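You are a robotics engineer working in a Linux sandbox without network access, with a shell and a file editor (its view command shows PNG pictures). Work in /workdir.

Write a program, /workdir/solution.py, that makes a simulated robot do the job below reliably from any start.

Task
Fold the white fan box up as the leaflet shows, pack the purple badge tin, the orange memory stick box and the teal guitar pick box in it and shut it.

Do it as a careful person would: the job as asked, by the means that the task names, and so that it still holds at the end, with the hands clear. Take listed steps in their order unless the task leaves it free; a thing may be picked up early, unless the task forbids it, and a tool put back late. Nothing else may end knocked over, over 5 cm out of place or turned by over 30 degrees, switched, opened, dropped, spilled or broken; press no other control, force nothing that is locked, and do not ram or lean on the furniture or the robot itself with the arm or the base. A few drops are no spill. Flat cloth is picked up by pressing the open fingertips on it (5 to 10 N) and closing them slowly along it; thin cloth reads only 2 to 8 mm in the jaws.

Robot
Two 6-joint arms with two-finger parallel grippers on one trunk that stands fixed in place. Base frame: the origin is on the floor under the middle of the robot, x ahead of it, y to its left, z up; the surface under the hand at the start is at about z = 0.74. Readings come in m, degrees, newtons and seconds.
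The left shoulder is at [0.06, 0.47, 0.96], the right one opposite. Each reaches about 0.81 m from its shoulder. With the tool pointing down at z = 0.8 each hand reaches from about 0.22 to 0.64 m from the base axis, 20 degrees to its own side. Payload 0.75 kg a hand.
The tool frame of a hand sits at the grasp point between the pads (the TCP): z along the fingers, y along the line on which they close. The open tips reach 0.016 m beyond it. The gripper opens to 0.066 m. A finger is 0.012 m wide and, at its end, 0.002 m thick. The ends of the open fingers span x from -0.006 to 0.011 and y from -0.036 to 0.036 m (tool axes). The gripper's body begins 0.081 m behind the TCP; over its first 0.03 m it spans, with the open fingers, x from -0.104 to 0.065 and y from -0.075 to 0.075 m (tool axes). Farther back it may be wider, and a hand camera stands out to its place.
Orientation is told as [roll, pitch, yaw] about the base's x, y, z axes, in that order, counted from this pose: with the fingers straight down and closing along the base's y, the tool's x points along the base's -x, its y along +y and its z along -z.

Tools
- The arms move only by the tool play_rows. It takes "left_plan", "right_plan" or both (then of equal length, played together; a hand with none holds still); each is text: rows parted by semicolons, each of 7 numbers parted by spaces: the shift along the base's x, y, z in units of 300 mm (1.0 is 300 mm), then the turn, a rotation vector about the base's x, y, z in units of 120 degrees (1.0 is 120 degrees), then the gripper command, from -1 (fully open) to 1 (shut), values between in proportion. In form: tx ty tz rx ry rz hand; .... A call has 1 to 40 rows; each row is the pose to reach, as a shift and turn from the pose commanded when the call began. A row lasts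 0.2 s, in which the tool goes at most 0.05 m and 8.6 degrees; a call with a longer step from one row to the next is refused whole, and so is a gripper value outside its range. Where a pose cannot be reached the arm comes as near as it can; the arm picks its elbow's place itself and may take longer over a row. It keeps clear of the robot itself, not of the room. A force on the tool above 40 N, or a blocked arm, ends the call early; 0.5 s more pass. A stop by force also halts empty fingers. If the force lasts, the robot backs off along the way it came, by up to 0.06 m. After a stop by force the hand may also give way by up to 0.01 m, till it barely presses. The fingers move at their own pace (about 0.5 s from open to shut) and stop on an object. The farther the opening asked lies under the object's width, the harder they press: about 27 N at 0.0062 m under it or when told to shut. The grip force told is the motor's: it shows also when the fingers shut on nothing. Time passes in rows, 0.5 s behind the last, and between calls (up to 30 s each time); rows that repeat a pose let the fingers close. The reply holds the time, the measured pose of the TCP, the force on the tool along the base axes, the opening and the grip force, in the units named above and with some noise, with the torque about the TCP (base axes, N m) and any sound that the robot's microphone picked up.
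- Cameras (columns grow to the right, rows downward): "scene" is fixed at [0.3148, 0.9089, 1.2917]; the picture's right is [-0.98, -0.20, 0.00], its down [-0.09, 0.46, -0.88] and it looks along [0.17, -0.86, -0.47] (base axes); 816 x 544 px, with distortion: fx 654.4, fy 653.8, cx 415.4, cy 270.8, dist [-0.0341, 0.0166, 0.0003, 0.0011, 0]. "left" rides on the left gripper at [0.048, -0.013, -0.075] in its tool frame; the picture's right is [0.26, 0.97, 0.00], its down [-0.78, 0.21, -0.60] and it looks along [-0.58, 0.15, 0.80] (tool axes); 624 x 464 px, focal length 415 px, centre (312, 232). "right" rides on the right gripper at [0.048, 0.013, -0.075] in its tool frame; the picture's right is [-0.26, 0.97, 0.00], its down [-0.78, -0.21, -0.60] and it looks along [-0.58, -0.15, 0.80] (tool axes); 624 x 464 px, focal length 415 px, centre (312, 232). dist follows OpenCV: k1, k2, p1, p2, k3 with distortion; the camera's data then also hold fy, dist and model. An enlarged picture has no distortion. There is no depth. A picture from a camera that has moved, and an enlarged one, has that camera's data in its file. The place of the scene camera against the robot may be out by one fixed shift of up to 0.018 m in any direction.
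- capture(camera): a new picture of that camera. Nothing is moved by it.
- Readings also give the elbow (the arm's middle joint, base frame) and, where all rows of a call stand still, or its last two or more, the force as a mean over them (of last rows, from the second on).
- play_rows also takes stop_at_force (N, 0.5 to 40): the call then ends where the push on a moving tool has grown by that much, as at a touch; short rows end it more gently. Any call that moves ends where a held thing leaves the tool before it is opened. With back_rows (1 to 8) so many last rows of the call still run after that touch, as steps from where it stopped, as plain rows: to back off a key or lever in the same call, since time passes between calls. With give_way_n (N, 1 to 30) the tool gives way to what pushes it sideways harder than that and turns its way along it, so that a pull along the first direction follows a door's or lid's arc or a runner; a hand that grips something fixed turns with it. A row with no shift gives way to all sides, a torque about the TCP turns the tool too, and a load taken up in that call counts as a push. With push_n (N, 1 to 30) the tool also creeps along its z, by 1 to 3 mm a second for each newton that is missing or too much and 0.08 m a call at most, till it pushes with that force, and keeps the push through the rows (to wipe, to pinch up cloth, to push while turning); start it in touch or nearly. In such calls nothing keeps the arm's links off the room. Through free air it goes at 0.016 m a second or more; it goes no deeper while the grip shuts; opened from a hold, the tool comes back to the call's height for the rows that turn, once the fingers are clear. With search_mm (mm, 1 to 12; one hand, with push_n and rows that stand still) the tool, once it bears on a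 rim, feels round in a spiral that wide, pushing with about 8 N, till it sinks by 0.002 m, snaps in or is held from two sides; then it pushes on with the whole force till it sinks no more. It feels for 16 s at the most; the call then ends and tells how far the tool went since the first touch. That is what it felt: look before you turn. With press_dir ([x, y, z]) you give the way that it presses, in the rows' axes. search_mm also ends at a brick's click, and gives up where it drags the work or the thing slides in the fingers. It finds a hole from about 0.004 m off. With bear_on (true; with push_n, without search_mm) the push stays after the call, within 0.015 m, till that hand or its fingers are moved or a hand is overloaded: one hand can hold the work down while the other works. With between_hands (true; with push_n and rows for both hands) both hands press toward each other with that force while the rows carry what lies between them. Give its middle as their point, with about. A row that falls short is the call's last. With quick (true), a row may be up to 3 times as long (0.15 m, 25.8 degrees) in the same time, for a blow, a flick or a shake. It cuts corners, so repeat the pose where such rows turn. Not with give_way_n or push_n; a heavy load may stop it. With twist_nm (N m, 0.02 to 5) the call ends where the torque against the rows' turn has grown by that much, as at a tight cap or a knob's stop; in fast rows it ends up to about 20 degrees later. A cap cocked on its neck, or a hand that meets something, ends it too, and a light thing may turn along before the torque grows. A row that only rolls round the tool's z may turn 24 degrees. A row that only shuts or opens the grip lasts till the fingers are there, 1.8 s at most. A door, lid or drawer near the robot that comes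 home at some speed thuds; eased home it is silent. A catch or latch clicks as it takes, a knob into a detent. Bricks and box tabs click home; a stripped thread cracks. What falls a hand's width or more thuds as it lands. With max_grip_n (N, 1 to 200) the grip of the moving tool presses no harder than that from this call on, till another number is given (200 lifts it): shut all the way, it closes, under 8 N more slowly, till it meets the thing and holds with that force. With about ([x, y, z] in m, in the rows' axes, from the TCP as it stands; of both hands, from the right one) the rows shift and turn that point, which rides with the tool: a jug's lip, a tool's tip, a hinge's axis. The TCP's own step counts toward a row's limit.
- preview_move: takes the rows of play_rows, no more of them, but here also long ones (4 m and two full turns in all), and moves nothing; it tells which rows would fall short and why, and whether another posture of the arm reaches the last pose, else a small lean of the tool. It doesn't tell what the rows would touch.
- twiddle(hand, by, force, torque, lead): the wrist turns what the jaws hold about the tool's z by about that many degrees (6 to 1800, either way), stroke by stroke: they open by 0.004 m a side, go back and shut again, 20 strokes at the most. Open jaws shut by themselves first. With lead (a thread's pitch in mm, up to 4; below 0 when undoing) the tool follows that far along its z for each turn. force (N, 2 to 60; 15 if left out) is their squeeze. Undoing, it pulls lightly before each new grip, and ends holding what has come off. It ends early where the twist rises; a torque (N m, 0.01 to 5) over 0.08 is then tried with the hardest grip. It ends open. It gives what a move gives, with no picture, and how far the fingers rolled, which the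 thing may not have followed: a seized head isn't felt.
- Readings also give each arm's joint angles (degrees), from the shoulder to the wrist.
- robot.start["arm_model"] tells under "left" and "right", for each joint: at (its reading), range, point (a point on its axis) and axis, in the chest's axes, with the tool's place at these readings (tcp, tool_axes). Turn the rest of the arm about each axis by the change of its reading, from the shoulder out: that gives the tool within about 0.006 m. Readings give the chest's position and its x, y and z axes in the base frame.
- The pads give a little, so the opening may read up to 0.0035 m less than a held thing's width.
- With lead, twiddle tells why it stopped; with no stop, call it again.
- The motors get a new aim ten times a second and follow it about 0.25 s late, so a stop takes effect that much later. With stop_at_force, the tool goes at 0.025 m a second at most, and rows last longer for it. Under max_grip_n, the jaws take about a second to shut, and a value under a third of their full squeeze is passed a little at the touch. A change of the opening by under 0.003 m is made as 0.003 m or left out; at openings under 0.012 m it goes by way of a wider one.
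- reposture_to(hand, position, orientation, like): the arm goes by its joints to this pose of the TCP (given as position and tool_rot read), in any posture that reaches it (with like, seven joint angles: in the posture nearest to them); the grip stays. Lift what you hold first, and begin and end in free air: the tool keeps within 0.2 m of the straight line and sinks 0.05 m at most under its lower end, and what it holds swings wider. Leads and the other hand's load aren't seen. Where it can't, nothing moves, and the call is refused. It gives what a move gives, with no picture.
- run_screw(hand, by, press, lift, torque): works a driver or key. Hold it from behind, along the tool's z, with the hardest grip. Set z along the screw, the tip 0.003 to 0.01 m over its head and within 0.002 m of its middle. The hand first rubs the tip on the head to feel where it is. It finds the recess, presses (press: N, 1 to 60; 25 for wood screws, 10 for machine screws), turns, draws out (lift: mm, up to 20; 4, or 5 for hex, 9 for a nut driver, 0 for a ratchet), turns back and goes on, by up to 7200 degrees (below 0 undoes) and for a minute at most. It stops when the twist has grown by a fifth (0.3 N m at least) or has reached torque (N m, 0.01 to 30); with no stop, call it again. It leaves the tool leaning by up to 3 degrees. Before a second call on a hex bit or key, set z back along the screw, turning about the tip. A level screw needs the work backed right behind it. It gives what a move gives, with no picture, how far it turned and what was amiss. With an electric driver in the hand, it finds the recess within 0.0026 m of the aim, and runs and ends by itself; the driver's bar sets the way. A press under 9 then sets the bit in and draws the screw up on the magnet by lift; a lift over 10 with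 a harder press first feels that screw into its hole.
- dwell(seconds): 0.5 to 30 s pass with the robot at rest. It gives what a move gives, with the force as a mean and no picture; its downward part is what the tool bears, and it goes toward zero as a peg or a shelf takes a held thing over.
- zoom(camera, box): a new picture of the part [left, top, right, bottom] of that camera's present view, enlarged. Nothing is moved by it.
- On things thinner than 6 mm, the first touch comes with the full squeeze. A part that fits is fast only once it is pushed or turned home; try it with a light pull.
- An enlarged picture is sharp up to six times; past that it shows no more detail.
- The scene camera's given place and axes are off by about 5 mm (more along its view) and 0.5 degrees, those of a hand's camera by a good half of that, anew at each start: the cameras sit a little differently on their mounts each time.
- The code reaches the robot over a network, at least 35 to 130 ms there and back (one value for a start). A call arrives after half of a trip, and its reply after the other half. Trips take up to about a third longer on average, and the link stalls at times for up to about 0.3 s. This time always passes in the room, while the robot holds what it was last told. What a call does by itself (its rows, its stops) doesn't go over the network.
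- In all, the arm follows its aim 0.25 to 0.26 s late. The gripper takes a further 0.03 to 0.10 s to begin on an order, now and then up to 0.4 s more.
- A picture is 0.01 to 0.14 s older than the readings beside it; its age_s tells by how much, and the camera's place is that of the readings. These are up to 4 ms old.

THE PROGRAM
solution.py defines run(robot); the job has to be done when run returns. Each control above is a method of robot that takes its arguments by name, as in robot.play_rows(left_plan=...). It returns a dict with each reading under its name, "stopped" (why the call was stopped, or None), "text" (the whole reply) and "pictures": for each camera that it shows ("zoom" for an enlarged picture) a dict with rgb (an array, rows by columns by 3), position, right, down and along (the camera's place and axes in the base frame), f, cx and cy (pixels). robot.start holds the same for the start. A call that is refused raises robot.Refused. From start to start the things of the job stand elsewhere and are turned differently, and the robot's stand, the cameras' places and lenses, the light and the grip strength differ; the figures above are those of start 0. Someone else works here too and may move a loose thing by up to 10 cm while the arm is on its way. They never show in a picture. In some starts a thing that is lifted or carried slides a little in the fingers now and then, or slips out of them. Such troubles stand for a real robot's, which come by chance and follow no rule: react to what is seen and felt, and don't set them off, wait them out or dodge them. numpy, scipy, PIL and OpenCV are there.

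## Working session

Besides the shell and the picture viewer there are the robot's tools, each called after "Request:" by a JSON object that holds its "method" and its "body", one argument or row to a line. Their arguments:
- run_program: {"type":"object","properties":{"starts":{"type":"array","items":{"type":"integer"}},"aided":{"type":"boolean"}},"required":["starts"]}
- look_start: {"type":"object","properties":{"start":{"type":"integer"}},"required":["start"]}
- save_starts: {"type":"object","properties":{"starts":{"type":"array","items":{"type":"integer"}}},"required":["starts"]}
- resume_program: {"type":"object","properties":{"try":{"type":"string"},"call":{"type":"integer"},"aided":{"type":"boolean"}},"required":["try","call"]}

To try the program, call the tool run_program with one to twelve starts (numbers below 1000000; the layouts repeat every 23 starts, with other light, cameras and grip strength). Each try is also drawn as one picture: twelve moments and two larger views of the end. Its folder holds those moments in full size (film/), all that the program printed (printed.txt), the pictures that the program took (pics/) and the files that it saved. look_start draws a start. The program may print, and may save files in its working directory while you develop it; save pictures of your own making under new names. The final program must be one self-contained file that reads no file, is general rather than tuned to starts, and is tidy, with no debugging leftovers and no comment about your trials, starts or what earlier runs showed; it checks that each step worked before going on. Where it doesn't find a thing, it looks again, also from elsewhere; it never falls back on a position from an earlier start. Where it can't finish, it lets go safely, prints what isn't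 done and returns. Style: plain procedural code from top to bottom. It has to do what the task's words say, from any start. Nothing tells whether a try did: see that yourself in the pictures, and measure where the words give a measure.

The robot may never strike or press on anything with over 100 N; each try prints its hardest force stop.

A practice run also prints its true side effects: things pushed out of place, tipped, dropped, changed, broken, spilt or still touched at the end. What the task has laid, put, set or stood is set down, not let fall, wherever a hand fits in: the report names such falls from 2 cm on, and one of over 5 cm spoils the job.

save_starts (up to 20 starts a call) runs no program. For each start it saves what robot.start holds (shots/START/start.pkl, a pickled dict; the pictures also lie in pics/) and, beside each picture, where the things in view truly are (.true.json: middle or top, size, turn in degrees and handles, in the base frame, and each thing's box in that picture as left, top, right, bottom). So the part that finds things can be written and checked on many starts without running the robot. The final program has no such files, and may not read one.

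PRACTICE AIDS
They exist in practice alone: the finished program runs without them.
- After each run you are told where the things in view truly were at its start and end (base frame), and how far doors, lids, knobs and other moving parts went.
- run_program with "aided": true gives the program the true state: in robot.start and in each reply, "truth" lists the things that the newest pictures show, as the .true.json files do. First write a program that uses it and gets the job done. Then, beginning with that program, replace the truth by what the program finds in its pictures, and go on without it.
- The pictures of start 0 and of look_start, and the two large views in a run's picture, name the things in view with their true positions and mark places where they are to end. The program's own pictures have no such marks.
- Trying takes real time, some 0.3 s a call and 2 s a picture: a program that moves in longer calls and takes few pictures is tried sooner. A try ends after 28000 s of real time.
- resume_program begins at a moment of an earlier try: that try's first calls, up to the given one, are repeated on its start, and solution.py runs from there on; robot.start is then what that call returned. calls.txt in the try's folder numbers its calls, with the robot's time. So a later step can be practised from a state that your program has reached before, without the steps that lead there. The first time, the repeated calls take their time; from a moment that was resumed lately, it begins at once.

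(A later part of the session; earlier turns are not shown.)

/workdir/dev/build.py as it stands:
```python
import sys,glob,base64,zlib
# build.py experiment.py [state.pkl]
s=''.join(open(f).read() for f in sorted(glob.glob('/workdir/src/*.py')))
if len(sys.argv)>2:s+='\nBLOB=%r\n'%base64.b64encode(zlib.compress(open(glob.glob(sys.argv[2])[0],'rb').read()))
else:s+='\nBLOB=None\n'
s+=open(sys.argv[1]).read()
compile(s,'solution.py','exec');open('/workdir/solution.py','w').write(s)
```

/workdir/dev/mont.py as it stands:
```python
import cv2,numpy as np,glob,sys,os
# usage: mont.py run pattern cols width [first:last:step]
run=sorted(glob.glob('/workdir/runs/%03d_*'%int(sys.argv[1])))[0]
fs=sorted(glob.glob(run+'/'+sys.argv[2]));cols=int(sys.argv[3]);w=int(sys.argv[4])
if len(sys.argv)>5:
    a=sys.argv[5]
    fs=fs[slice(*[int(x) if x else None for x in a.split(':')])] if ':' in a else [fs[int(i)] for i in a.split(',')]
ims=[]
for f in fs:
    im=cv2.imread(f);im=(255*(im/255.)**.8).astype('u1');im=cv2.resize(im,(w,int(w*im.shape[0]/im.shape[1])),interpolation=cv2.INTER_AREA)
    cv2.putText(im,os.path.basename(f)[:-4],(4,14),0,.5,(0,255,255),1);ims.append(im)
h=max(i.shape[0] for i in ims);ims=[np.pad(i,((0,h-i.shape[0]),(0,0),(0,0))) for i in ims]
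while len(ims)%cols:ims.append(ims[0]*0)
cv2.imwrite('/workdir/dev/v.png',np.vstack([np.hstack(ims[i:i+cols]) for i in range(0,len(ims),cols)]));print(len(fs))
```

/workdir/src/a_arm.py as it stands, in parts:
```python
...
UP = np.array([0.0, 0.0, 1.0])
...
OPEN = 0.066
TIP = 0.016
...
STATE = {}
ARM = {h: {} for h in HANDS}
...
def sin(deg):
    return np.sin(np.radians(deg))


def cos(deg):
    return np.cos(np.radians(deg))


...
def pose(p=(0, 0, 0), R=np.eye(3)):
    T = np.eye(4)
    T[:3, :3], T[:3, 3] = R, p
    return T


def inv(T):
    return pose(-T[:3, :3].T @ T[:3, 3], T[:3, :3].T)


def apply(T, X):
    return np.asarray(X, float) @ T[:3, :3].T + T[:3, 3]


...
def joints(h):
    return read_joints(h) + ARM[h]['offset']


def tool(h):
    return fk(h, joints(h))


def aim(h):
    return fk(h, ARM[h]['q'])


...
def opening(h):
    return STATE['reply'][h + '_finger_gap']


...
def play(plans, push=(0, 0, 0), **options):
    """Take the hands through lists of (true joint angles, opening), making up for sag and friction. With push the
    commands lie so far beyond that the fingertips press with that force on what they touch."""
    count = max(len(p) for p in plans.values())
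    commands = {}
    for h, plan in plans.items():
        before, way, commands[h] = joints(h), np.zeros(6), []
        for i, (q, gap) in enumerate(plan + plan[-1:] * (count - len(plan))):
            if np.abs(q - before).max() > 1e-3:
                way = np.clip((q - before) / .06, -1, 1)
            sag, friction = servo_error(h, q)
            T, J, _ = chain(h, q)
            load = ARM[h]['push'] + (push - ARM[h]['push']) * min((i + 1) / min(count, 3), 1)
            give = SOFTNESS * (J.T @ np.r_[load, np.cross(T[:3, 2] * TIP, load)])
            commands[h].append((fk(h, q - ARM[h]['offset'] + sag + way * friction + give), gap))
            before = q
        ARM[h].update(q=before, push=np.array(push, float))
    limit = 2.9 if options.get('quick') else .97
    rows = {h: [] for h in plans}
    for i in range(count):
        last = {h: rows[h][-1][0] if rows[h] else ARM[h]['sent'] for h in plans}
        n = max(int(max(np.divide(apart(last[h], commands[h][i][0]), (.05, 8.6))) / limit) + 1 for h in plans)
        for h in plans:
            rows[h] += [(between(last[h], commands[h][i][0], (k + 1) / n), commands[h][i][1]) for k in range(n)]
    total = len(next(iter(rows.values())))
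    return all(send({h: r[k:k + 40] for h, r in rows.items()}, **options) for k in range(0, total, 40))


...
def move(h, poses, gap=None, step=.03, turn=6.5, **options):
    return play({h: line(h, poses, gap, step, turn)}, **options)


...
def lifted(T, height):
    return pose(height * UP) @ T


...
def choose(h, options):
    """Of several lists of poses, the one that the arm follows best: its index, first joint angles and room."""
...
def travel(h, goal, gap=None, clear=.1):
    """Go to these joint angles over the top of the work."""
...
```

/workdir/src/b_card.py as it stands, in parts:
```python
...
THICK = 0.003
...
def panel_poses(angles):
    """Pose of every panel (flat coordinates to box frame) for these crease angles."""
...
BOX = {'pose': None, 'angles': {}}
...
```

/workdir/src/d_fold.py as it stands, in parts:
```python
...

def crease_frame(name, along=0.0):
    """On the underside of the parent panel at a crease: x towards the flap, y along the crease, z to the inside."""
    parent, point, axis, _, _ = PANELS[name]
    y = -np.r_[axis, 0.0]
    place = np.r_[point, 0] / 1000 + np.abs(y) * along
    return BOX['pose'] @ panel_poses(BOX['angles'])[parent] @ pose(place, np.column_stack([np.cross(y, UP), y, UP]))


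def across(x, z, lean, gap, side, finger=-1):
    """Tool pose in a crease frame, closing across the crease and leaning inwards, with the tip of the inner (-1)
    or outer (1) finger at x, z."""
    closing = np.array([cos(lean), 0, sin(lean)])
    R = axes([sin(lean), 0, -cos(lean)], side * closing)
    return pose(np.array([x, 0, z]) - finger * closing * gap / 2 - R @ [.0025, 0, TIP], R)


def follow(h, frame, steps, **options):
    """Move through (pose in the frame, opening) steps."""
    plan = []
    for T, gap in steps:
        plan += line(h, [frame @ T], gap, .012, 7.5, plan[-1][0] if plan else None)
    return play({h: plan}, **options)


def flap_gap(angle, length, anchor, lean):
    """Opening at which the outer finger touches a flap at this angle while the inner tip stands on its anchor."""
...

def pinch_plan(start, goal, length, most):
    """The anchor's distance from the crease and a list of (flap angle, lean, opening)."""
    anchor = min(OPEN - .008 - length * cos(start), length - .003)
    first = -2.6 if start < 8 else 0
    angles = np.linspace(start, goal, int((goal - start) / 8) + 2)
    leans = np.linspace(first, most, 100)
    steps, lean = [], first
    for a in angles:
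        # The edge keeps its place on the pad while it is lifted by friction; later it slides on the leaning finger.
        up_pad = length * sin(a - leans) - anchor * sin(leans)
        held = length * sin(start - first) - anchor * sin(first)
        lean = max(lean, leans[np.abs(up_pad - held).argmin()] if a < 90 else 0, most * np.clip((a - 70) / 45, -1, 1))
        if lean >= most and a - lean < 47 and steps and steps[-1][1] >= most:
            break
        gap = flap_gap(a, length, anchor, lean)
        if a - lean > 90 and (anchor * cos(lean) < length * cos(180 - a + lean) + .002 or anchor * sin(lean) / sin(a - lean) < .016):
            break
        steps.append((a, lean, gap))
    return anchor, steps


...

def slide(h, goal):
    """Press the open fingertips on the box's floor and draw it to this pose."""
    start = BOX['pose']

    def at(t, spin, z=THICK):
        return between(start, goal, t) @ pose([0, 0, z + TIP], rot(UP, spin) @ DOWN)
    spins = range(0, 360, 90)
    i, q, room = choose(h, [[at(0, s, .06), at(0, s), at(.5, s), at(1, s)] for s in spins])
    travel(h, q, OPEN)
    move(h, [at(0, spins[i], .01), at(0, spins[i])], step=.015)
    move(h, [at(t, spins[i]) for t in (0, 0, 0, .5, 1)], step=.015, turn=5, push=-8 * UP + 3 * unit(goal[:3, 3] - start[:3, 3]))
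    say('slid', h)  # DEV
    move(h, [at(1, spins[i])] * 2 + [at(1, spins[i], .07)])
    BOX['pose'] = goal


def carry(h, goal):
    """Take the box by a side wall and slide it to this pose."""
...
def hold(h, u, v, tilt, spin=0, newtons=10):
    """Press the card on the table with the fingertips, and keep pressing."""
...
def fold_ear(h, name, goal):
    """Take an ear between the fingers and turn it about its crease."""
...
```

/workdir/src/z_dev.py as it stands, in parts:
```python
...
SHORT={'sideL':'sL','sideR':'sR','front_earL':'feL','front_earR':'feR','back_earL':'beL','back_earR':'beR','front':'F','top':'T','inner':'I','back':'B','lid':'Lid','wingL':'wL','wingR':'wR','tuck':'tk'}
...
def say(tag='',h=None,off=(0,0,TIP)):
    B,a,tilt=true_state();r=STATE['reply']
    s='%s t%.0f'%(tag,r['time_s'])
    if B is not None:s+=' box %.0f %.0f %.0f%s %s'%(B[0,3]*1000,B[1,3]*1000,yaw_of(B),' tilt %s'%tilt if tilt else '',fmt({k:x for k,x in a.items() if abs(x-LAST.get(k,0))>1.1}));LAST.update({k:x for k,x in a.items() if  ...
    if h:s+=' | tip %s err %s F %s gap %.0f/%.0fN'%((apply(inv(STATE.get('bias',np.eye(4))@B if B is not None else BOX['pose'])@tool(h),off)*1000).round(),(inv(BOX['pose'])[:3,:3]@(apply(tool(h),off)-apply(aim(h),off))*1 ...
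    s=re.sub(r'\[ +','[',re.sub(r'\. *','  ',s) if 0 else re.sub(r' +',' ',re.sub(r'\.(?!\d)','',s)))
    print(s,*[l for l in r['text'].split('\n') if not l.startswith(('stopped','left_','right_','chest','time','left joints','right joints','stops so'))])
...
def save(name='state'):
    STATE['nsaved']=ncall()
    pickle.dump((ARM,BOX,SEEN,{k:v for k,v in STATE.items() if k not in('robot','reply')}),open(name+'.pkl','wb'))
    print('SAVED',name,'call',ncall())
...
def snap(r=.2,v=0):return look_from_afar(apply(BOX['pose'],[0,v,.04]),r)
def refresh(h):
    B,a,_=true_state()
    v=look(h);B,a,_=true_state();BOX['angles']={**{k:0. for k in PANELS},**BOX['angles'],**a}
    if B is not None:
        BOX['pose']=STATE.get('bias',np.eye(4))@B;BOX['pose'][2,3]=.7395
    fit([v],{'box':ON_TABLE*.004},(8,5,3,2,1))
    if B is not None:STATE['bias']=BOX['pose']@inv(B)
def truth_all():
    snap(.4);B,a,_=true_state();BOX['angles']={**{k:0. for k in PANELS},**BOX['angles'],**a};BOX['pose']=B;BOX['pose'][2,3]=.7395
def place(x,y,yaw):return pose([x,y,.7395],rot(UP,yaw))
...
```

View /workdir/dev/v.png

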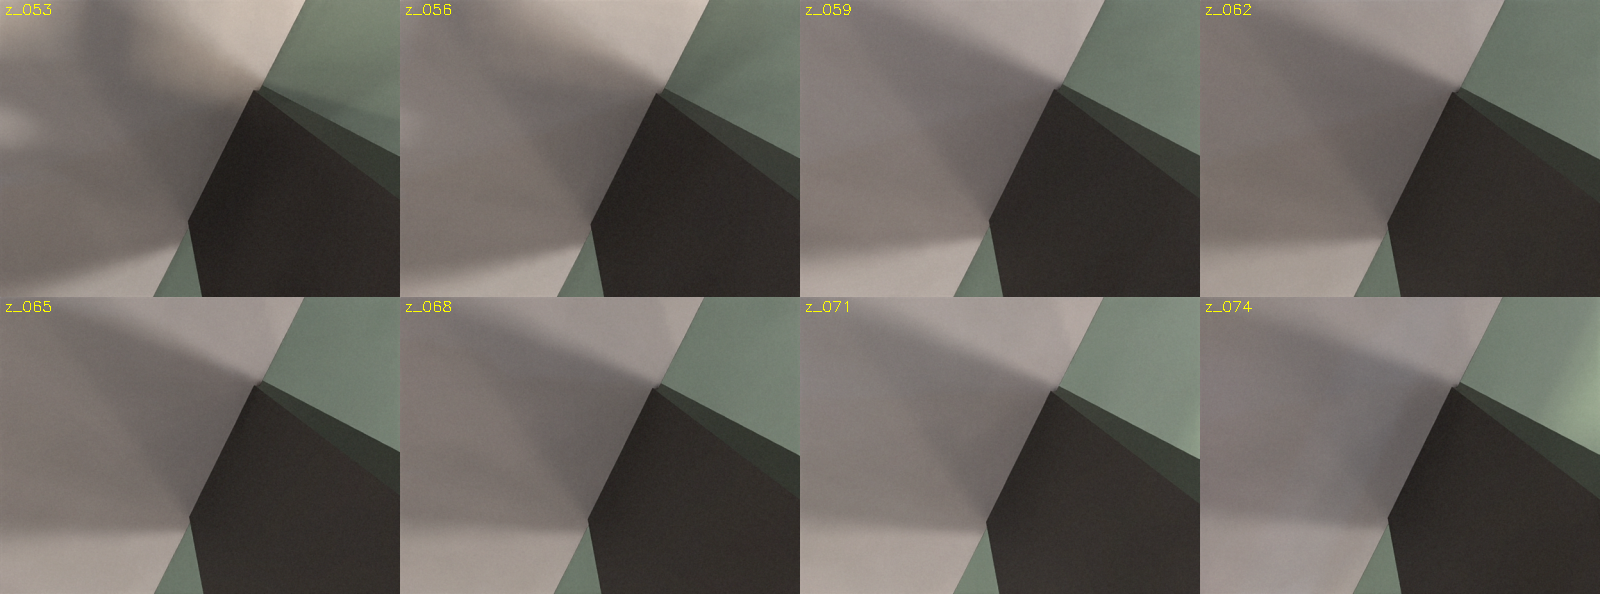

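```bash
cd /workdir && python3 - <<'EOF'
s=open('src/a_arm.py').read()
s=s.replace("""        before, way, commands[h] = joints(h), np.zeros(6), []
""","""        before, way = (ARM[h]['q'], ARM[h].get('way', 0)) if ARM[h]['push'].any() else (joints(h), np.zeros(6))
        commands[h] = []
""")
s=s.replace("ARM[h].update(q=before, push=np.array(push, float))","ARM[h].update(q=before, way=way, push=np.array(push, float))")
open('src/a_arm.py','w').write(s)
s=open('src/d_fold.py').read()
a=s.index('def pinch_plan');b=s.index('def slide')
new='''def pinch_plan(start, goal, length, anchor, most):
    """A list of (flap angle, lean, opening) for a pinch whose inner tip stands this far from the crease."""
    first = -2.5 if start < 8 else 0
    angles = np.linspace(start, goal, int((goal - start) / 4) + 2)
    leans = np.linspace(first, most, 200)
    steps, lean = [], first
    for a in angles:
        # The edge keeps its place on the pad while it is lifted by friction; later it slides on the leaning finger.
        up_pad = length * sin(a - leans) - anchor * sin(leans)
        held = length * sin(start - first) - anchor * sin(first)
        lean = max(lean, leans[np.abs(up_pad - held).argmin()] if a < 90 else 0, most * np.clip((a - 70) / 45, -1, 1))
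        if lean >= most and a - lean < 47 and steps and steps[-1][1] >= most:
            break
        gap = flap_gap(a, length, anchor, lean)
        if a - lean > 90 and (anchor * cos(lean) < length * cos(180 - a + lean) + .002 or anchor * sin(lean) / sin(a - lean) < .016):
            break
        steps.append((a, lean, gap))
    return [s for i, s in enumerate(steps) if s[0] < 30 or (len(steps) - i) % 2]


def pinch(h, name, length, goal, along=0.0, most=38, press=17, bias=0.0):
    """One fingertip holds the card down beside the crease, the other lifts the flap and bends it towards this angle."""
    start = BOX['angles'][name]
    anchor = min(OPEN - .006 - length * cos(start), length - .003)
    steps = pinch_plan(start, goal, length, anchor, most)
    first, (_, lean, last) = steps[0][1] + bias, steps[-1]
    frame = crease_frame(name, along)
    height = .02 + length * sin(start)
    i, q, room = choose(h, [[frame @ across(-anchor, z, a, g, side) for z, a, g in ((height, first, OPEN), (0, first, OPEN), (0, lean, last))]
                            for side in (1, -1)])
    side = (1, -1)[i]
    travel(h, q, OPEN)
    refresh(h)
    follow(h, crease_frame(name, along), [(across(-anchor, .01, first, OPEN, side), OPEN)])
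    refresh(h)
    frame = crease_frame(name, along)
    tip = lambda: (0, -side * opening(h) / 2, TIP)  # DEV
    push = -press * UP - 3 * frame[:3, 0]
    follow(h, frame, [(across(-anchor, z, first - .5, OPEN, side), OPEN) for z in (.008, .004, THICK, THICK)], push=-8 * UP)
    deep = .012 if start < 50 else .007
    follow(h, frame, [(across(-anchor, THICK, first, steps[0][2], side), steps[0][2] - deep)] * 5,
           max_grip_n=10 if start < 8 else 14 if start < 50 else 30, push=push)
    felt = opening(h), STATE['reply'][h + '_grip_force']  # DEV
    if start < 50 and abs(opening(h) - steps[0][2]) < .007:
        anchor += opening(h) + .001 - steps[0][2]
        steps = pinch_plan(start, goal, length, anchor, most)
    way = [(across(-anchor, THICK, lean, gap, side), gap - (deep if a < 100 else .004)) for a, lean, gap in steps]
    early = sum(a < 24 for a, _, _ in steps)
    done = early < 2 or follow(h, frame, way[1:early], push=push)
    done = done and follow(h, frame, way[early:] + way[-1:], push=push, max_grip_n=18 if start < 50 else 30)
    say('%s %.0f>%.0f rm%.0f an%.0f (%.0f/%.0f)' % (SHORT[name], start, steps[-1][0], room, anchor * 1000, felt[0] * 1000, felt[1]), h, tip())  # DEV
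    here = inv(frame) @ tool(h)
    lean, x = np.degrees(np.arcsin(here[0, 2])), apply(here, [0, -side * opening(h) / 2, TIP])[0]
    _, eased, gap = next(s for s in steps if s[0] > .6 * (steps[-1][0] - 12) - 8 or s is steps[-1])
    eased, gap = min(eased, lean), max(gap + .002, opening(h))
    way = [(lean + (eased - lean) * t, opening(h) + (gap - opening(h)) * t) for t in np.linspace(0, 1, 8)]
    follow(h, frame, [(across(x, THICK, a, g, side), g) for a, g in way], push=-8 * UP)
    wide = min(opening(h) + .008, OPEN)
    move(h, [aim(h)] * 2 + [aim(h) @ pose([0, 0, -.012]), aim(h) @ pose([0, 0, -.06])], wide)


'''
open('src/d_fold.py','w').write(s[:a]+new+s[b:])
EOF
cat > dev/e9.py <<'EOF'
def main(robot):
    h='left';truth_all()
    for n in ('sideL','sideR'):
      for i in range(7):
        if BOX['angles'][n]>68:break
        pinch(h,n,.045,140);truth_all()
    carry(h,place(.40,.39,170));truth_all()
    save('s1')
    hold('right',0,.26,35,90);truth_all()
    for n in ('front_earL','front_earR','back_earR','back_earL'):
        fold_ear(h,n,163);truth_all()
    say('now')
EOF
sed -i "s/^    say('ear %s room.*$//; s/^    say(' turned'.*$/    say(' %s rm%.0f' % (name, room))  # DEV/" src/d_fold.py
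python3 dev/build.py dev/e9.py 'runs/025_*/s1.pkl'
```

```text
(no output)
```

Request:
{"method": "resume_program", "body": {
  "try": "runs/025_start19",
  "call": 44,
  "aided": true
}}

```text
start 19: the program ran to its end; ended at 354 s after 172 calls; force stops 2, the hardest at 43 N; side effects: fan box flap is still touched; picture: runs/028_start19/film.png
truly, at the start (base frame, m): white fan box middle [0.355, 0.093, 0.741], turned -80.0 degrees; purple badge tin middle [0.318, -0.175, 0.758], turned -101.0 degrees; white fan box inside top [0.357, 0.094, 0.743], turned -80.0 degrees; orange memory stick box middle [0.382, -0.223, 0.757], turned -120.0 degrees; teal guitar pick box middle [0.46, -0.239, 0.757], turned -104.0 degrees; white fan box front wall middle [0.265, 0.078, 0.741], turned to -0.0 degrees (shut 90.0, open 0.0); white fan box left side middle [0.337, 0.201, 0.741], turned to 0.0 degrees (shut 90.0, open 0.0); white fan box back wall middle [0.446, 0.109, 0.741], turned to -0.0 degrees (shut 90.0, open 0.0); white fan box wall top middle [0.239, 0.074, 0.741], turned to -0.0 degrees (shut 90.0, open 0.0); white fan box left front ear middle [0.244, 0.185, 0.741], turned to -0.0 degrees (shut 90.0, open 0.0); white fan box right side middle [0.373, -0.014, 0.741], turned to 0.0 degrees (shut 90.0, open 0.0); white fan box inner wall middle [0.214, 0.069, 0.741], turned to -0.0 degrees (shut 90.0, open 0.0); white fan box left back ear middle [0.427, 0.216, 0.741], turned to 0.0 degrees (shut 90.0, open 0.0); brown goods board middle [0.386, -0.214, 0.744], turned -113.0 degrees; white fan box right front ear middle [0.28, -0.03, 0.741], turned to -0.0 degrees (shut 90.0, open 0.0); white fan box right back ear middle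 [0.463, 0.001, 0.741], turned to 0.0 degrees (shut 90.0, open 0.0)
truly, at the end (base frame, m): white fan box middle [0.403, 0.39, 0.742], turned 171.0 degrees; purple badge tin middle [0.318, -0.175, 0.758], turned -101.0 degrees; white fan box inside top [0.403, 0.388, 0.743], turned 171.0 degrees; orange memory stick box middle [0.382, -0.223, 0.757], turned -120.0 degrees; teal guitar pick box middle [0.46, -0.239, 0.757], turned -104.0 degrees; white fan box lid flap middle [0.363, 0.133, 0.741], turned to -0.1 degrees (shut 90.0, open 0.0); white fan box left back ear middle [0.461, 0.311, 0.771], turned to 82.8 degrees (shut 90.0, open 0.0); white fan box lid middle [0.375, 0.214, 0.742], turned to 0.0 degrees (shut 90.0, open 0.0); white fan box left side middle [0.495, 0.375, 0.763], turned to 72.0 degrees (shut 90.0, open 0.0); white fan box back wall middle [0.389, 0.299, 0.742], turned to -0.1 degrees (shut 90.0, open 0.0); white fan box right lid wing middle [0.277, 0.226, 0.742], turned to 0.1 degrees (shut 90.0, open 0.0); white fan box right back ear middle [0.326, 0.332, 0.769], turned to 82.8 degrees (shut 90.0, open 0.0); white fan box left lid wing middle [0.473, 0.196, 0.742], turned to 0.1 degrees (shut 90.0, open 0.0); white fan box left front ear middle [0.48, 0.448, 0.772], turned to 81.6 degrees (shut 90.0, open 0.0); white fan box right side middle [0.312, 0.404, 0.764], turned to 75.9 degrees (shut 90.0, open 0.0); white fan box front wall middle [0.417, 0.48, 0.742], turned to 0.3 degrees (shut 90.0, open 0.0)
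truly, parts that move: white fan box front wall turns from 90 (shut) to 0 (open) degrees: -0 at the start, -0 to 0.7 on the way, 0.3 at the end; white fan box left side turns from 90 (shut) to 0 (open) degrees: 0 at the start, 0 to 138.7 on the way, 72 at the end; white fan box back wall turns from 90 (shut) to 0 (open) degrees: -0 at the start, -0.7 to 0.2 on the way, -0.1 at the end; white fan box wall top turns from 90 (shut) to 0 (open) degrees: -0 at the start, -0.1 to -0 on the way, -0 at the end; white fan box left front ear turns from 90 (shut) to 0 (open) degrees: -0 at the start, -10.7 to 152.7 on the way, 81.6 at the end; white fan box right side turns from 90 (shut) to 0 (open) degrees: 0 at the start, 0 to 138.6 on the way, 75.9 at the end; white fan box inner wall turns from 90 (shut) to 0 (open) degrees: -0 at the start, -0 to -0 on the way, -0 at the end; white fan box left back ear turns from 90 (shut) to 0 (open) degrees: 0 at the start, -11.1 to 155.8 on the way, 82.8 at the end
ENDED ['in row 6 (left hand): the held thing left the tool; the commanded p']
sL 0>54 rm25 an15 (59/9) t103 box 401 325 -102 sL=20 | tip [-84 3 5] err [0 0 0] F [-1 -2 7] gap 42/0N
sL 20>74 rm25 an14 (55/14) t118 box 402 317 -101 sL=60 | tip [-88 3 5] err [-8 -0 -1] F [-9 -9 30] gap 38/14N
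sL 28>124 rm25 an16 (54/9) t133 box 401 310 -101 sL=120 | tip [-83 1 4] err [-5 -2 -2] F [-8 -9 29] gap 7/0N
ENDED ['in row 12 (left hand): the force on the tool passed its limit at 40']
sL 64>140 rm25 an40 (51/0) t148 box 402 311 -101 sL=139 feL=-11 beL=-11 | tip [-51 2 6] err [0 0 0] F [1 3 2] gap 24/3N
sR 0>51 rm25 an11 (55/9) t164 box 403 308 -101 sL=73 sR=5 beL=-1 | tip [80 -1 5] err [-3 -3 -3] F [2 -1 25] gap 39/0N
sR 5>57 rm25 an12 (55/9) t178 box 405 316 -102 sR=6 | tip [87 1 4] err [0 -3 -3] F [3 -1 26] gap 39/0N
sR 6>57 rm25 an12 (56/8) t193 box 407 326 -103 sR=5 | tip [89 0 4] err [1 -4 -3] F [3 -4 28] gap 39/0N
ENDED ['in row 7 (left hand): the held thing left the tool; the commanded p']
sR 5>61 rm25 an15 (53/9) t208 box 411 334 -104 sR=43 | tip [88 -2 6] err [0 0 0] F [-1 -0 4] gap 41/4N
sR 19>70 rm25 an13 (54/9) t224 box 416 341 -104 sR=61 | tip [85 -1 5] err [2 -3 -2] F [5 -10 30] gap 38/15N
ENDED ['in row 2 (left hand): the force on the tool passed its limit at 43 ']
sR 29>124 rm25 an21 (51/9) t239 box 419 344 -105 sR=128 feL=-1 | tip [71 -2 5] err [2 -4 -1] F [3 -13 32] gap 12/0N
ENDED ['in row 11 (left hand): the held thing left the tool; the commanded ']
sR 66>140 rm25 an42 (49/0) t254 box 422 343 -104 sR=139 feR=-12 beR=-12 | tip [49 0 5] err [0 0 0] F [-1 -1 5] gap 24/2N
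gripped room 25 t265 box 424 344 -104 sL=80 sR=75 beR=-4 | tip [-90 2 17] err [1 0 -1] F [-2 5 -2] gap 6/1N
carried t272 box 403 382 170 sL=73 feR=-4 | tip [-96 -2 74] err [-1 -1 -4] F [-0 0 -4] gap 35/0N
SAVED s1 call 180
hold room 7 t280 box 405 389 171 | tip [2 265 13] err [-2 -6 10] F [0 -4 27] gap 28/0N
 front_earL rm25 t293 box 404 389 171 sL=81 feL=153
 front_earR rm15 t312 box 403 390 171 sR=82 feL=82 feR=156
 back_earR rm15 t331 box 401 390 172 sL=72 feR=83 beR=156
 back_earL rm25 t349 box 402 390 171 sL=82 sR=76 beL=156 beR=83
now t354 box 403 390 171 sL=72 beL=83
SAVED state call 216
```

```bash
cd /workdir && python3 - <<'EOF'
s=open('src/d_fold.py').read()
a=s.index('def pinch(h');b=s.index('def slide')
new='''def flap(name):
    """How steep and how long a flap is, from its crease to the edge that the outer finger takes."""
    panel, u, v = EDGES[name]
    edge = apply(inv(crease_frame(name)) @ BOX['pose'] @ panel_poses(BOX['angles'])[panel], [u / 1000, v / 1000, THICK / 2])
    return np.degrees(np.arctan2(edge[2] - THICK / 2, edge[0])), np.hypot(edge[2] - THICK / 2, edge[0])


def pinch(h, name, goal, along=0.0, most=38, bias=0.0):
    """One fingertip holds the card down beside the crease, the other lifts the flap and bends it towards this angle."""
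    start, length = flap(name)
    anchor = min(OPEN - .006 - length * cos(start), length - .003)
    steps = pinch_plan(start, goal, length, anchor, most)
    first, (_, lean, last) = steps[0][1] + bias, steps[-1]
    frame = crease_frame(name, along)
    height = .02 + length * sin(start)
    i, q, room = choose(h, [[frame @ across(-anchor, z, a, g, side) for z, a, g in ((height, first, OPEN), (0, first, OPEN), (0, lean, last))]
                            for side in (1, -1)])
    side = (1, -1)[i]
    travel(h, q, OPEN)
    refresh(h)
    follow(h, crease_frame(name, along), [(across(-anchor, .01, first, OPEN, side), OPEN)])
    refresh(h)
    frame = crease_frame(name, along)
    tip = lambda: (0, -side * opening(h) / 2, TIP)  # DEV
    push = -(17 if start < 50 else 11) * UP - 3 * frame[:3, 0]
    follow(h, frame, [(across(-anchor, z, first - .5, OPEN, side), OPEN) for z in (.008, .004, THICK, THICK)], push=-8 * UP)
    deep = .011 if start < 50 else .006
    follow(h, frame, [(across(-anchor, THICK, first, steps[0][2], side), steps[0][2] - deep)] * 5,
           max_grip_n=10 if start < 15 else 13 if start < 50 else 30, push=push)
    felt = opening(h), STATE['reply'][h + '_grip_force']  # DEV
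    if start < 50 and abs(opening(h) - steps[0][2]) < .007:
        anchor += opening(h) + .001 - steps[0][2]
        steps = pinch_plan(start, goal, length, anchor, most)
    way = [(across(-anchor, THICK, lean, gap, side), gap - (deep if a < 100 else .004)) for a, lean, gap in steps]
    follow(h, frame, way[1:] + way[-1:], push=push)
    say('%s %.0f>%.0f rm%.0f an%.0f (%.0f/%.0f)' % (SHORT[name], start, steps[-1][0], room, anchor * 1000, felt[0] * 1000, felt[1]), h, tip())  # DEV
    here = inv(frame) @ tool(h)
    lean, x = np.degrees(np.arcsin(here[0, 2])), apply(here, [0, -side * opening(h) / 2, TIP])[0]
    _, eased, gap = next(s for s in steps if s[0] > .6 * (steps[-1][0] - 12) - 8 or s is steps[-1])
    eased, gap = min(eased, lean), max(gap + .002, opening(h))
    way = [(lean + (eased - lean) * t, opening(h) + (gap - opening(h)) * t) for t in np.r_[0, 0, np.linspace(0, 1, 8)]]
    follow(h, frame, [(across(x, THICK, a, g, side), g) for a, g in way], push=-6 * UP)
    wide = min(opening(h) + .008, OPEN)
    move(h, [aim(h)] * 2 + [aim(h) @ pose([0, 0, -.012]), aim(h) @ pose([0, 0, -.06])], wide)


'''
s=s[:a]+new+s[b:]
s=s.replace('''def crease_frame''','''EDGES = {'sideL': ('sideL', -131.7, 0), 'sideR': ('sideR', 131.7, 0), 'wingL': ('wingL', -119.2, 0), 'wingR': ('wingR', 119.2, 0),
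         'top': ('inner', 0, -164.3), 'front': ('top', 0, -121), 'tuck': ('tuck', 0, 278.7)}


def crease_frame''',1)
open('src/d_fold.py','w').write(s)
EOF
cat > dev/e12.py <<'EOF'
def main(robot):
    h='left';truth_all()
    for i in range(7):
        if flap('top')[0]>76:break
        pinch(h,'top',172,most=42);truth_all()
    say('now');save('s1')
    for i in range(4):
        if BOX['angles']['front']>40:break
        pinch(h,'front',95);truth_all()
    say('now')
EOF
python3 dev/build.py dev/e12.py 'runs/028_*/state.pkl'
```

```text
(no output)
```

Request:
{"method": "resume_program", "body": {
  "try": "runs/028_start19",
  "call": 216,
  "aided": true
}}

```text
start 19: the program ran to its end; ended at 469 s after 81 calls; force stops 2, the hardest at 43 N; side effects: fan box flap is still touched; picture: runs/029_start19/film.png
truly, at the start (base frame, m): white fan box middle [0.355, 0.093, 0.741], turned -80.0 degrees; purple badge tin middle [0.318, -0.175, 0.758], turned -101.0 degrees; white fan box inside top [0.357, 0.094, 0.743], turned -80.0 degrees; orange memory stick box middle [0.382, -0.223, 0.757], turned -120.0 degrees; teal guitar pick box middle [0.46, -0.239, 0.757], turned -104.0 degrees; white fan box front wall middle [0.265, 0.078, 0.741], turned to -0.0 degrees (shut 90.0, open 0.0); white fan box left side middle [0.337, 0.201, 0.741], turned to 0.0 degrees (shut 90.0, open 0.0); white fan box back wall middle [0.446, 0.109, 0.741], turned to -0.0 degrees (shut 90.0, open 0.0); white fan box wall top middle [0.239, 0.074, 0.741], turned to -0.0 degrees (shut 90.0, open 0.0); white fan box left front ear middle [0.244, 0.185, 0.741], turned to -0.0 degrees (shut 90.0, open 0.0); white fan box right side middle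 [0.373, -0.014, 0.741], turned to 0.0 degrees (shut 90.0, open 0.0); white fan box inner wall middle [0.214, 0.069, 0.741], turned to -0.0 degrees (shut 90.0, open 0.0); white fan box left back ear middle [0.427, 0.216, 0.741], turned to 0.0 degrees (shut 90.0, open 0.0); brown goods board middle [0.386, -0.214, 0.744], turned -113.0 degrees; white fan box right front ear middle [0.28, -0.03, 0.741], turned to -0.0 degrees (shut 90.0, open 0.0); white fan box right back ear middle [0.463, 0.001, 0.741], turned to 0.0 degrees (shut 90.0, open 0.0)
truly, at the end (base frame, m): white fan box middle [0.404, 0.39, 0.742], turned 171.0 degrees; purple badge tin middle [0.318, -0.175, 0.758], turned -101.0 degrees; white fan box inside top [0.403, 0.388, 0.743], turned 171.0 degrees; orange memory stick box middle [0.382, -0.223, 0.757], turned -120.0 degrees; teal guitar pick box middle [0.46, -0.239, 0.757], turned -104.0 degrees; white fan box lid flap middle [0.363, 0.133, 0.741], turned to -0.1 degrees (shut 90.0, open 0.0); white fan box inner wall middle [0.418, 0.478, 0.798], turned to 68.2 degrees (shut 90.0, open 0.0); white fan box wall top middle [0.419, 0.49, 0.778], turned to 10.6 degrees (shut 90.0, open 0.0); white fan box front wall middle [0.417, 0.473, 0.758], turned to 47.8 degrees (shut 90.0, open 0.0); white fan box left front ear middle [0.48, 0.448, 0.771], turned to 81.7 degrees (shut 90.0, open 0.0); white fan box right front ear middle [0.35, 0.468, 0.771], turned to 82.9 degrees (shut 90.0, open 0.0); white fan box lid middle [0.376, 0.214, 0.741], turned to -0.0 degrees (shut 90.0, open 0.0); white fan box right lid wing middle [0.278, 0.226, 0.742], turned to 0.1 degrees (shut 90.0, open 0.0); white fan box left side middle [0.496, 0.375, 0.763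], turned to 73.1 degrees (shut 90.0, open 0.0); white fan box right side middle [0.312, 0.404, 0.763], turned to 74.7 degrees (shut 90.0, open 0.0); white fan box left lid wing middle [0.473, 0.195, 0.742], turned to 0.1 degrees (shut 90.0, open 0.0)
truly, parts that move: white fan box front wall turns from 90 (shut) to 0 (open) degrees: -0 at the start, -1.2 to 94.2 on the way, 47.8 at the end; white fan box left side turns from 90 (shut) to 0 (open) degrees: 0 at the start, 0 to 138.7 on the way, 73.1 at the end; white fan box back wall turns from 90 (shut) to 0 (open) degrees: -0 at the start, -0.7 to 0.2 on the way, -0.1 at the end; white fan box wall top turns from 90 (shut) to 0 (open) degrees: -0 at the start, -0.1 to 21.1 on the way, 10.6 at the end; white fan box left front ear turns from 90 (shut) to 0 (open) degrees: -0 at the start, -10.7 to 152.7 on the way, 81.7 at the end; white fan box right side turns from 90 (shut) to 0 (open) degrees: 0 at the start, 0 to 138.6 on the way, 74.7 at the end; white fan box inner wall turns from 90 (shut) to 0 (open) degrees: -0 at the start, -0 to 153.3 on the way, 68.2 at the end; white fan box left back ear turns from 90 (shut) to 0 (open) degrees: 0 at the start, -11.1 to 155.8 on the way, 82.8 at the end
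T 0>56 rm25 an11 (60/9) t364 box 403 390 171 sL=72 sR=76 feL=82 feR=83 T=19 I=41 | tip [-1 -106 3] err [2 -1 -1] F [10 -5 32] gap 53/8N
T 20>76 rm25 an13 (50/6) t378 box 403 390 171 T=7 I=69 | tip [-0 -113 3] err [2 -9 -3] F [5 -7 27] gap 40/11N
T 35>129 rm25 an20 (49/2) t393 box 403 390 171 T=19 I=143 | tip [0 -94 3] err [3 2 -1] F [12 -3 34] gap 11/6N
T 76>172 rm25 an43 (50/0) t408 box 403 390 171 T=7 I=79 | tip [1 -72 3] err [4 2 -2] F [9 -4 23] gap 1/0N
T 63>164 rm25 an39 (52/0) t423 box 403 390 171 T=21 I=153 | tip [1 -81 3] err [3 -4 -2] F [6 -8 19] gap 7/0N
now t428 box 404 390 171 F=2 T=11 I=85
SAVED s1 call 267
F 4>51 rm25 an8 (59/9) t437 box 404 390 171 F=47 T=16 I=89 | tip [-0 -64 4] err [2 -3 -0] F [11 -6 32] gap 54/8N
F 19>65 rm25 an7 (54/9) t450 box 404 390 171 F=62 T=10 I=85 | tip [-1 -69 5] err [1 -5 -1] F [5 -9 27] gap 44/11N
F 27>79 rm25 an14 (50/2) t465 box 404 390 171 sL=74 feL=113 feR=107 F=94 I=70 | tip [-1 -56 4] err [2 4 -4] F [7 -3 24] gap 34/0N
now t469 box 404 390 171 sR=75 feL=82 feR=83 F=48 I=68
SAVED state call 297
```

```bash
cd /workdir && cat >> src/d_fold.py <<'EOF'


def roll_plan(reach=.032):
    """(inner tip's x, z, lean, opening) in the front crease's frame, to roll the inner wall over and down."""
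    wall, top, inner = (BOX['angles'][name] for name in ('front', 'top', 'inner'))
    local = inv(crease_frame('front')) @ BOX['pose']
    shapes = [(wall + (90 - wall) * t, top, wall + top + inner + (180 - wall - top - inner) * t) for t in np.linspace(0, 1, 7)[:-1]]
    shapes += [(90, top + (90 - top) * t ** 2, 180 + 90 * t) for t in np.linspace(0, 1, 10)]
    steps = []
    for i, (a, b, roof) in enumerate(shapes):
        x, _, z = apply(local @ panel_poses({'front': a, 'top': b, 'inner': roof - a - b})['inner'], [0, -.121 - reach, 0])
        lean = np.interp(roof, (185, 240), (-25, 0))
        gap = (.0015 - x) / cos(lean) if roof >= 180 else np.interp(i, (0, 6), (.056, .041))
        steps.append((x, z, lean, gap))
    return steps


def roll_front(h):
    """One fingertip rolls the inner wall over the ears and down while the other backs the front wall."""
    steps = roll_plan()
    x, z, lean, gap = steps[0]
    frame = crease_frame('front')
    i, q, room = choose(h, [[frame @ across(x + .012, z + .03, lean, gap, side)] + [frame @ across(*s, side) for s in steps[::5]] for side in (1, -1)])
    side = (1, -1)[i]
    travel(h, q, gap)
    refresh(h)
    steps, frame = roll_plan(), crease_frame('front')
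    x, z, lean, gap = steps[0]
    tip = lambda: (0, -side * opening(h) / 2, TIP)  # DEV
    follow(h, frame, [(across(x + .012, z + .004, lean, gap, side), gap)], max_grip_n=200)
    for k in range(0, 16, 2):
        follow(h, frame, [(across(*s, side), s[3]) for s in steps[k:k + 2]])
        snap(.1, -.05); say('roll', h, tip())  # DEV
    follow(h, frame, [(across(*steps[-1], side), 0)] * 3)
    snap(.1, -.05); say('shut', h, tip())  # DEV
    follow(h, frame, [(across(*steps[-1], side), 0)] * 4, push=-12 * UP)
    snap(.1, -.05); say('down', h, tip())  # DEV
    move(h, [aim(h)] * 3 + [lifted(aim(h), .06)], .03)
EOF
cat > dev/e12.py <<'EOF'
def main(robot):
    h='left';truth_all()
    roll_front(h);truth_all();say('now')
EOF
python3 dev/build.py dev/e12.py 'runs/029_*/state.pkl'
```

```text
(no output)
```

Request:
{"method": "resume_program", "body": {
  "try": "runs/029_start19",
  "call": 297,
  "aided": true
}}

```text
start 19: the program ran to its end; ended at 490 s after 26 calls; force stops 0; side effects: fan box flap is still touched; picture: runs/030_start19/film.png
truly, at the start (base frame, m): white fan box middle [0.355, 0.093, 0.741], turned -80.0 degrees; purple badge tin middle [0.318, -0.175, 0.758], turned -101.0 degrees; white fan box inside top [0.357, 0.094, 0.743], turned -80.0 degrees; orange memory stick box middle [0.382, -0.223, 0.757], turned -120.0 degrees; teal guitar pick box middle [0.46, -0.239, 0.757], turned -104.0 degrees; white fan box front wall middle [0.265, 0.078, 0.741], turned to -0.0 degrees (shut 90.0, open 0.0); white fan box left side middle [0.337, 0.201, 0.741], turned to 0.0 degrees (shut 90.0, open 0.0); white fan box back wall middle [0.446, 0.109, 0.741], turned to -0.0 degrees (shut 90.0, open 0.0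); white fan box wall top middle [0.239, 0.074, 0.741], turned to -0.0 degrees (shut 90.0, open 0.0); white fan box left front ear middle [0.244, 0.185, 0.741], turned to -0.0 degrees (shut 90.0, open 0.0); white fan box right side middle [0.373, -0.014, 0.741], turned to 0.0 degrees (shut 90.0, open 0.0); white fan box inner wall middle [0.214, 0.069, 0.741], turned to -0.0 degrees (shut 90.0, open 0.0); white fan box left back ear middle [0.427, 0.216, 0.741], turned to 0.0 degrees (shut 90.0, open 0.0); brown goods board middle [0.386, -0.214, 0.744], turned -113.0 degrees; white fan box right front ear middle [0.28, -0.03, 0.741], turned to -0.0 degrees (shut 90.0, open 0.0); white fan box right back ear middle [0.463, 0.001, 0.741], turned to 0.0 degrees (shut 90.0, open 0.0)
truly, at the end (base frame, m): white fan box middle [0.403, 0.39, 0.748], turned 171.0 degrees; purple badge tin middle [0.318, -0.175, 0.758], turned -101.0 degrees; white fan box inside top [0.403, 0.388, 0.75], turned 171.0 degrees; orange memory stick box middle [0.382, -0.223, 0.757], turned -120.0 degrees; teal guitar pick box middle [0.46, -0.239, 0.757], turned -104.0 degrees; white fan box lid flap middle [0.363, 0.134, 0.741], turned to 4.4 degrees (shut 90.0, open 0.0); white fan box inner wall middle [0.42, 0.493, 0.789], turned to 74.5 degrees (shut 90.0, open 0.0); white fan box wall top middle [0.421, 0.499, 0.766], turned to 7.6 degrees (shut 90.0, open 0.0); white fan box front wall middle [0.417, 0.477, 0.753], turned to 35.6 degrees (shut 90.0, open 0.0); white fan box left front ear middle [0.48, 0.451, 0.771], turned to 81.5 degrees (shut 90.0, open 0.0); white fan box right front ear middle [0.35, 0.471, 0.771], turned to 82.7 degrees (shut 90.0, open 0.0); white fan box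 lid middle [0.376, 0.214, 0.746], turned to -0.2 degrees (shut 90.0, open 0.0); white fan box left side middle [0.496, 0.377, 0.77], turned to 72.6 degrees (shut 90.0, open 0.0); white fan box right lid wing middle [0.278, 0.227, 0.746], turned to 0.1 degrees (shut 90.0, open 0.0); white fan box left lid wing middle [0.473, 0.196, 0.746], turned to 0.1 degrees (shut 90.0, open 0.0); white fan box left back ear middle [0.461, 0.314, 0.783], turned to 82.7 degrees (shut 90.0, open 0.0)
truly, parts that move: white fan box front wall turns from 90 (shut) to 0 (open) degrees: -0 at the start, -1.2 to 94.2 on the way, 35.6 at the end; white fan box left side turns from 90 (shut) to 0 (open) degrees: 0 at the start, 0 to 79.1 on the way, 72.6 at the end; white fan box back wall turns from 90 (shut) to 0 (open) degrees: -0 at the start, -0.1 to -0 on the way, -0.1 at the end; white fan box wall top turns from 90 (shut) to 0 (open) degrees: -0 at the start, -0 to 21.1 on the way, 7.6 at the end; white fan box left front ear turns from 90 (shut) to 0 (open) degrees: -0 at the start, -0 to 112.8 on the way, 81.5 at the end; white fan box right side turns from 90 (shut) to 0 (open) degrees: 0 at the start, 0 to 75.9 on the way, 74.3 at the end; white fan box inner wall turns from 90 (shut) to 0 (open) degrees: -0 at the start, -0 to 153.3 on the way, 74.5 at the end; white fan box left back ear turns from 90 (shut) to 0 (open) degrees: 0 at the start, 0 to 82.8 on the way, 82.7 at the end
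roll t474 box 404 390 171 sL=73 sR=75 feL=82 feR=83 F=49 T=11 I=77 | tip [-1 -77 68] err [2 -2 -1] F [-7 -5 -3] gap 55/0N
roll t476 box 404 390 171 F=48 I=84 | tip [-1 -59 66] err [1 -0 0] F [-6 -4 -3] gap 48/0N
roll t478 box 404 390 171 feL=80 F=47 T=12 I=94 | tip [-2 -60 61] err [0 -17 1] F [-1 -12 13] gap 43/2N
roll t479 box 404 389 171 feL=83 F=49 | tip [-3 -63 59] err [-1 -26 9] F [3 -14 15] gap 39/2N
roll t480 box 405 389 171 sL=75 feL=77 F=43 I=95 | tip [-4 -67 49] err [-2 -29 10] F [4 -14 18] gap 37/11N
roll t482 box 405 389 171 sL=79 feL=70 F=32 T=14 I=99 | tip [-5 -75 39] err [-3 -32 10] F [-0 -15 13] gap 29/6N
ENDED ['in row 2 (left hand): the held thing left the tool; the commanded p']
roll t484 box 404 388 171 tilt 8 sL=74 feL=92 feR=92 F=34 T=18 I=146 Lid=-2 tk=6 | tip [-4 -56 12] err [0 0 0] F [-2 -1 0] gap 20/0N
roll t486 box 405 389 171 tilt 6 feL=90 feR=90 I=149 tk=5 | tip [-5 -62 12] err [-4 -0 4] F [4 2 3] gap 10/0N
shut t487 box 406 389 171 tilt 6 feL=93 feR=93 T=14 I=139 | tip [-4 -67 11] err [-4 -1 4] F [-2 0 3] gap 0/26N
down t488 box 403 390 171 tilt 6 sL=73 feL=83 feR=84 F=31 T=11 I=98 Lid=-0 | tip [2 -64 3] err [6 2 -5] F [1 -1 1] gap 0/26N
now t490 box 403 390 171 tilt 5 feL=82 feR=83 F=36 T=8 I=74
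SAVED state call 323
```

```bash
cd /workdir && python3 dev/mont.py 30 'pics/*zoom*.png' 4 400 -11:
```

```text
11
```

View /workdir/dev/v.png

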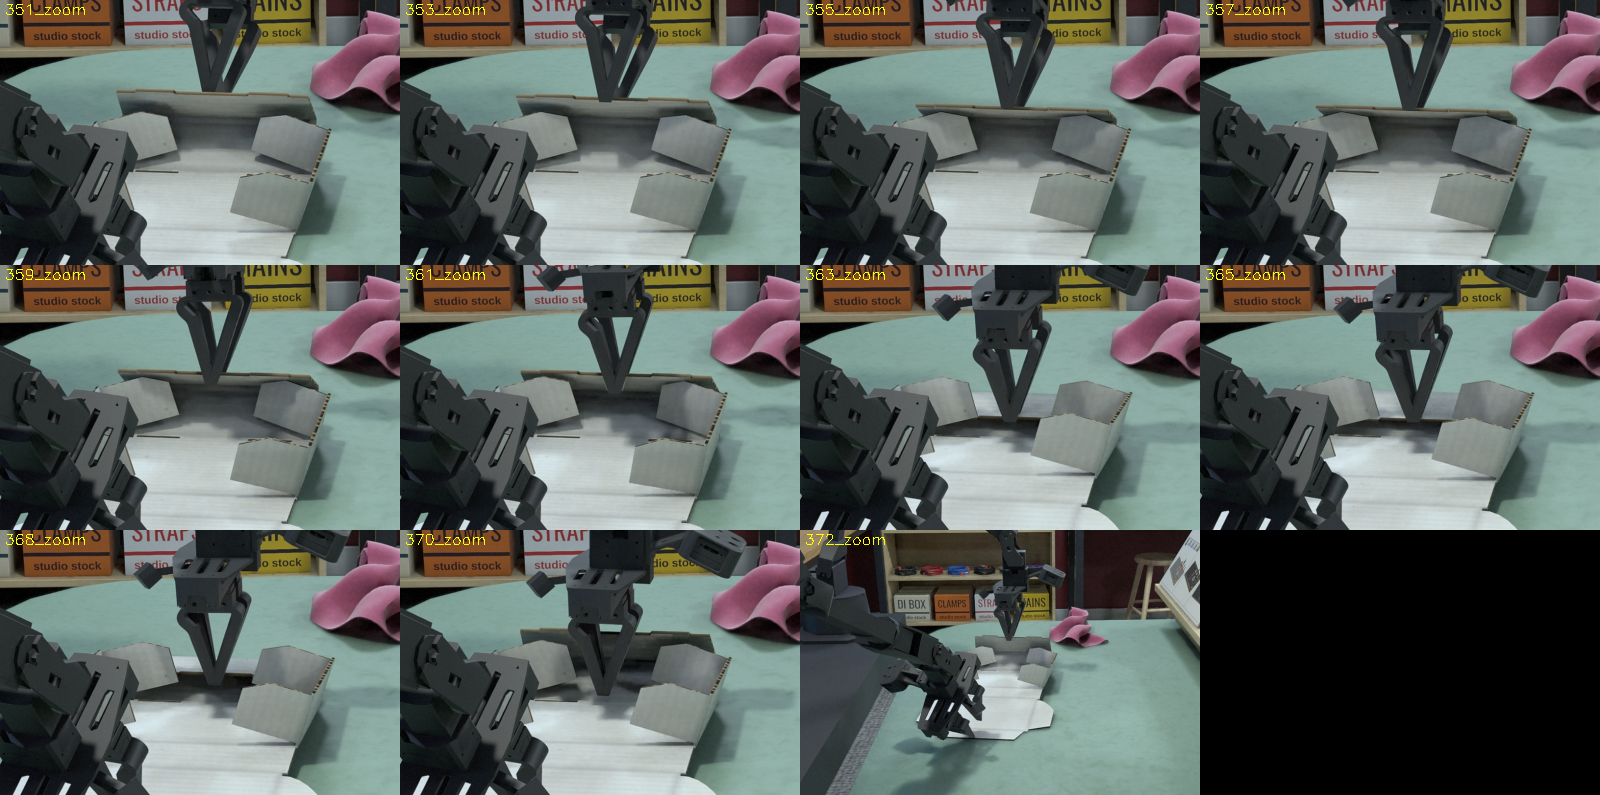

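```bash
cd /workdir && python3 - <<'EOF'
s=open('src/d_fold.py').read()
a=s.index('def roll_plan')
new='''def roll_plan():
    """(outer tip's x, z, lean, opening) in the front crease's frame: the steps that raise the wall, then those that roll it."""
    raising = []
    for a in np.linspace(BOX['angles']['front'] - 8, 97, 9):
        off = THICK / 2 + .014 * np.tan(np.radians(max(70 - a, 0)))
        raising.append((.033 * cos(a) + off * sin(a), .033 * sin(a) - off * cos(a), -15, OPEN))
    x = raising[-1][0]
    raising += [(x, .035, lean, OPEN) for lean in (-23, -31, -39)]
    rolling = []
    for drop in np.linspace(-20, 90, 12):
        hinge = np.array([np.interp(drop, (0, 90), (-.003, -.007)), np.interp(drop, (0, 90), (.053, .047))])
        inner = hinge + .032 * np.array([-cos(drop), -sin(drop)]) + THICK / 2 * np.array([-sin(drop), cos(drop)])
        outer = np.array([THICK / 2, np.interp(drop, (-20, 0, 60, 90), (.036, .033, .02, .017))])
        span = outer - inner
        rolling.append((np.interp(drop, (0, 60), (x, THICK / 2)), outer[1], min(np.degrees(np.arctan2(span[1], span[0])), 0), np.hypot(*span)))
    return raising, rolling


def roll_front(h):
    """The outer finger raises the front wall and backs it while the inner one rolls the inner wall over the ears and down."""
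    raising, rolling = roll_plan()
    x, z, lean, gap = raising[0]
    frame = crease_frame('front')
    i, q, room = choose(h, [[frame @ across(x, z + .05, lean, gap, side, 1)] + [frame @ across(*s, side, 1) for s in raising[::4] + rolling[::3]]
                            for side in (1, -1)])
    side = (1, -1)[i]
    travel(h, q, gap)
    refresh(h)
    frame = crease_frame('front')
    tip = lambda: (0, side * opening(h) / 2, TIP)  # DEV
    steps = [(across(*s, side, 1), s[3]) for s in raising + rolling]
    follow(h, frame, steps[:1], max_grip_n=200)
    for k in range(0, 24, 3):
        follow(h, frame, steps[k:k + 3])
        snap(.1, -.05); say('roll', h, tip())  # DEV
    follow(h, frame, [(steps[-1][0], 0)] * 3)
    snap(.1, -.05); say('shut', h, tip())  # DEV
    follow(h, frame, [(steps[-1][0], 0)] * 4, push=-12 * UP)
    snap(.1, -.05); say('down', h, tip())  # DEV
    move(h, [aim(h)] * 3 + [lifted(aim(h), .06)], .03)
'''
open('src/d_fold.py','w').write(s[:a]+new)
EOF
python3 dev/build.py dev/e12.py 'runs/029_*/state.pkl'
```

```text
(no output)
```

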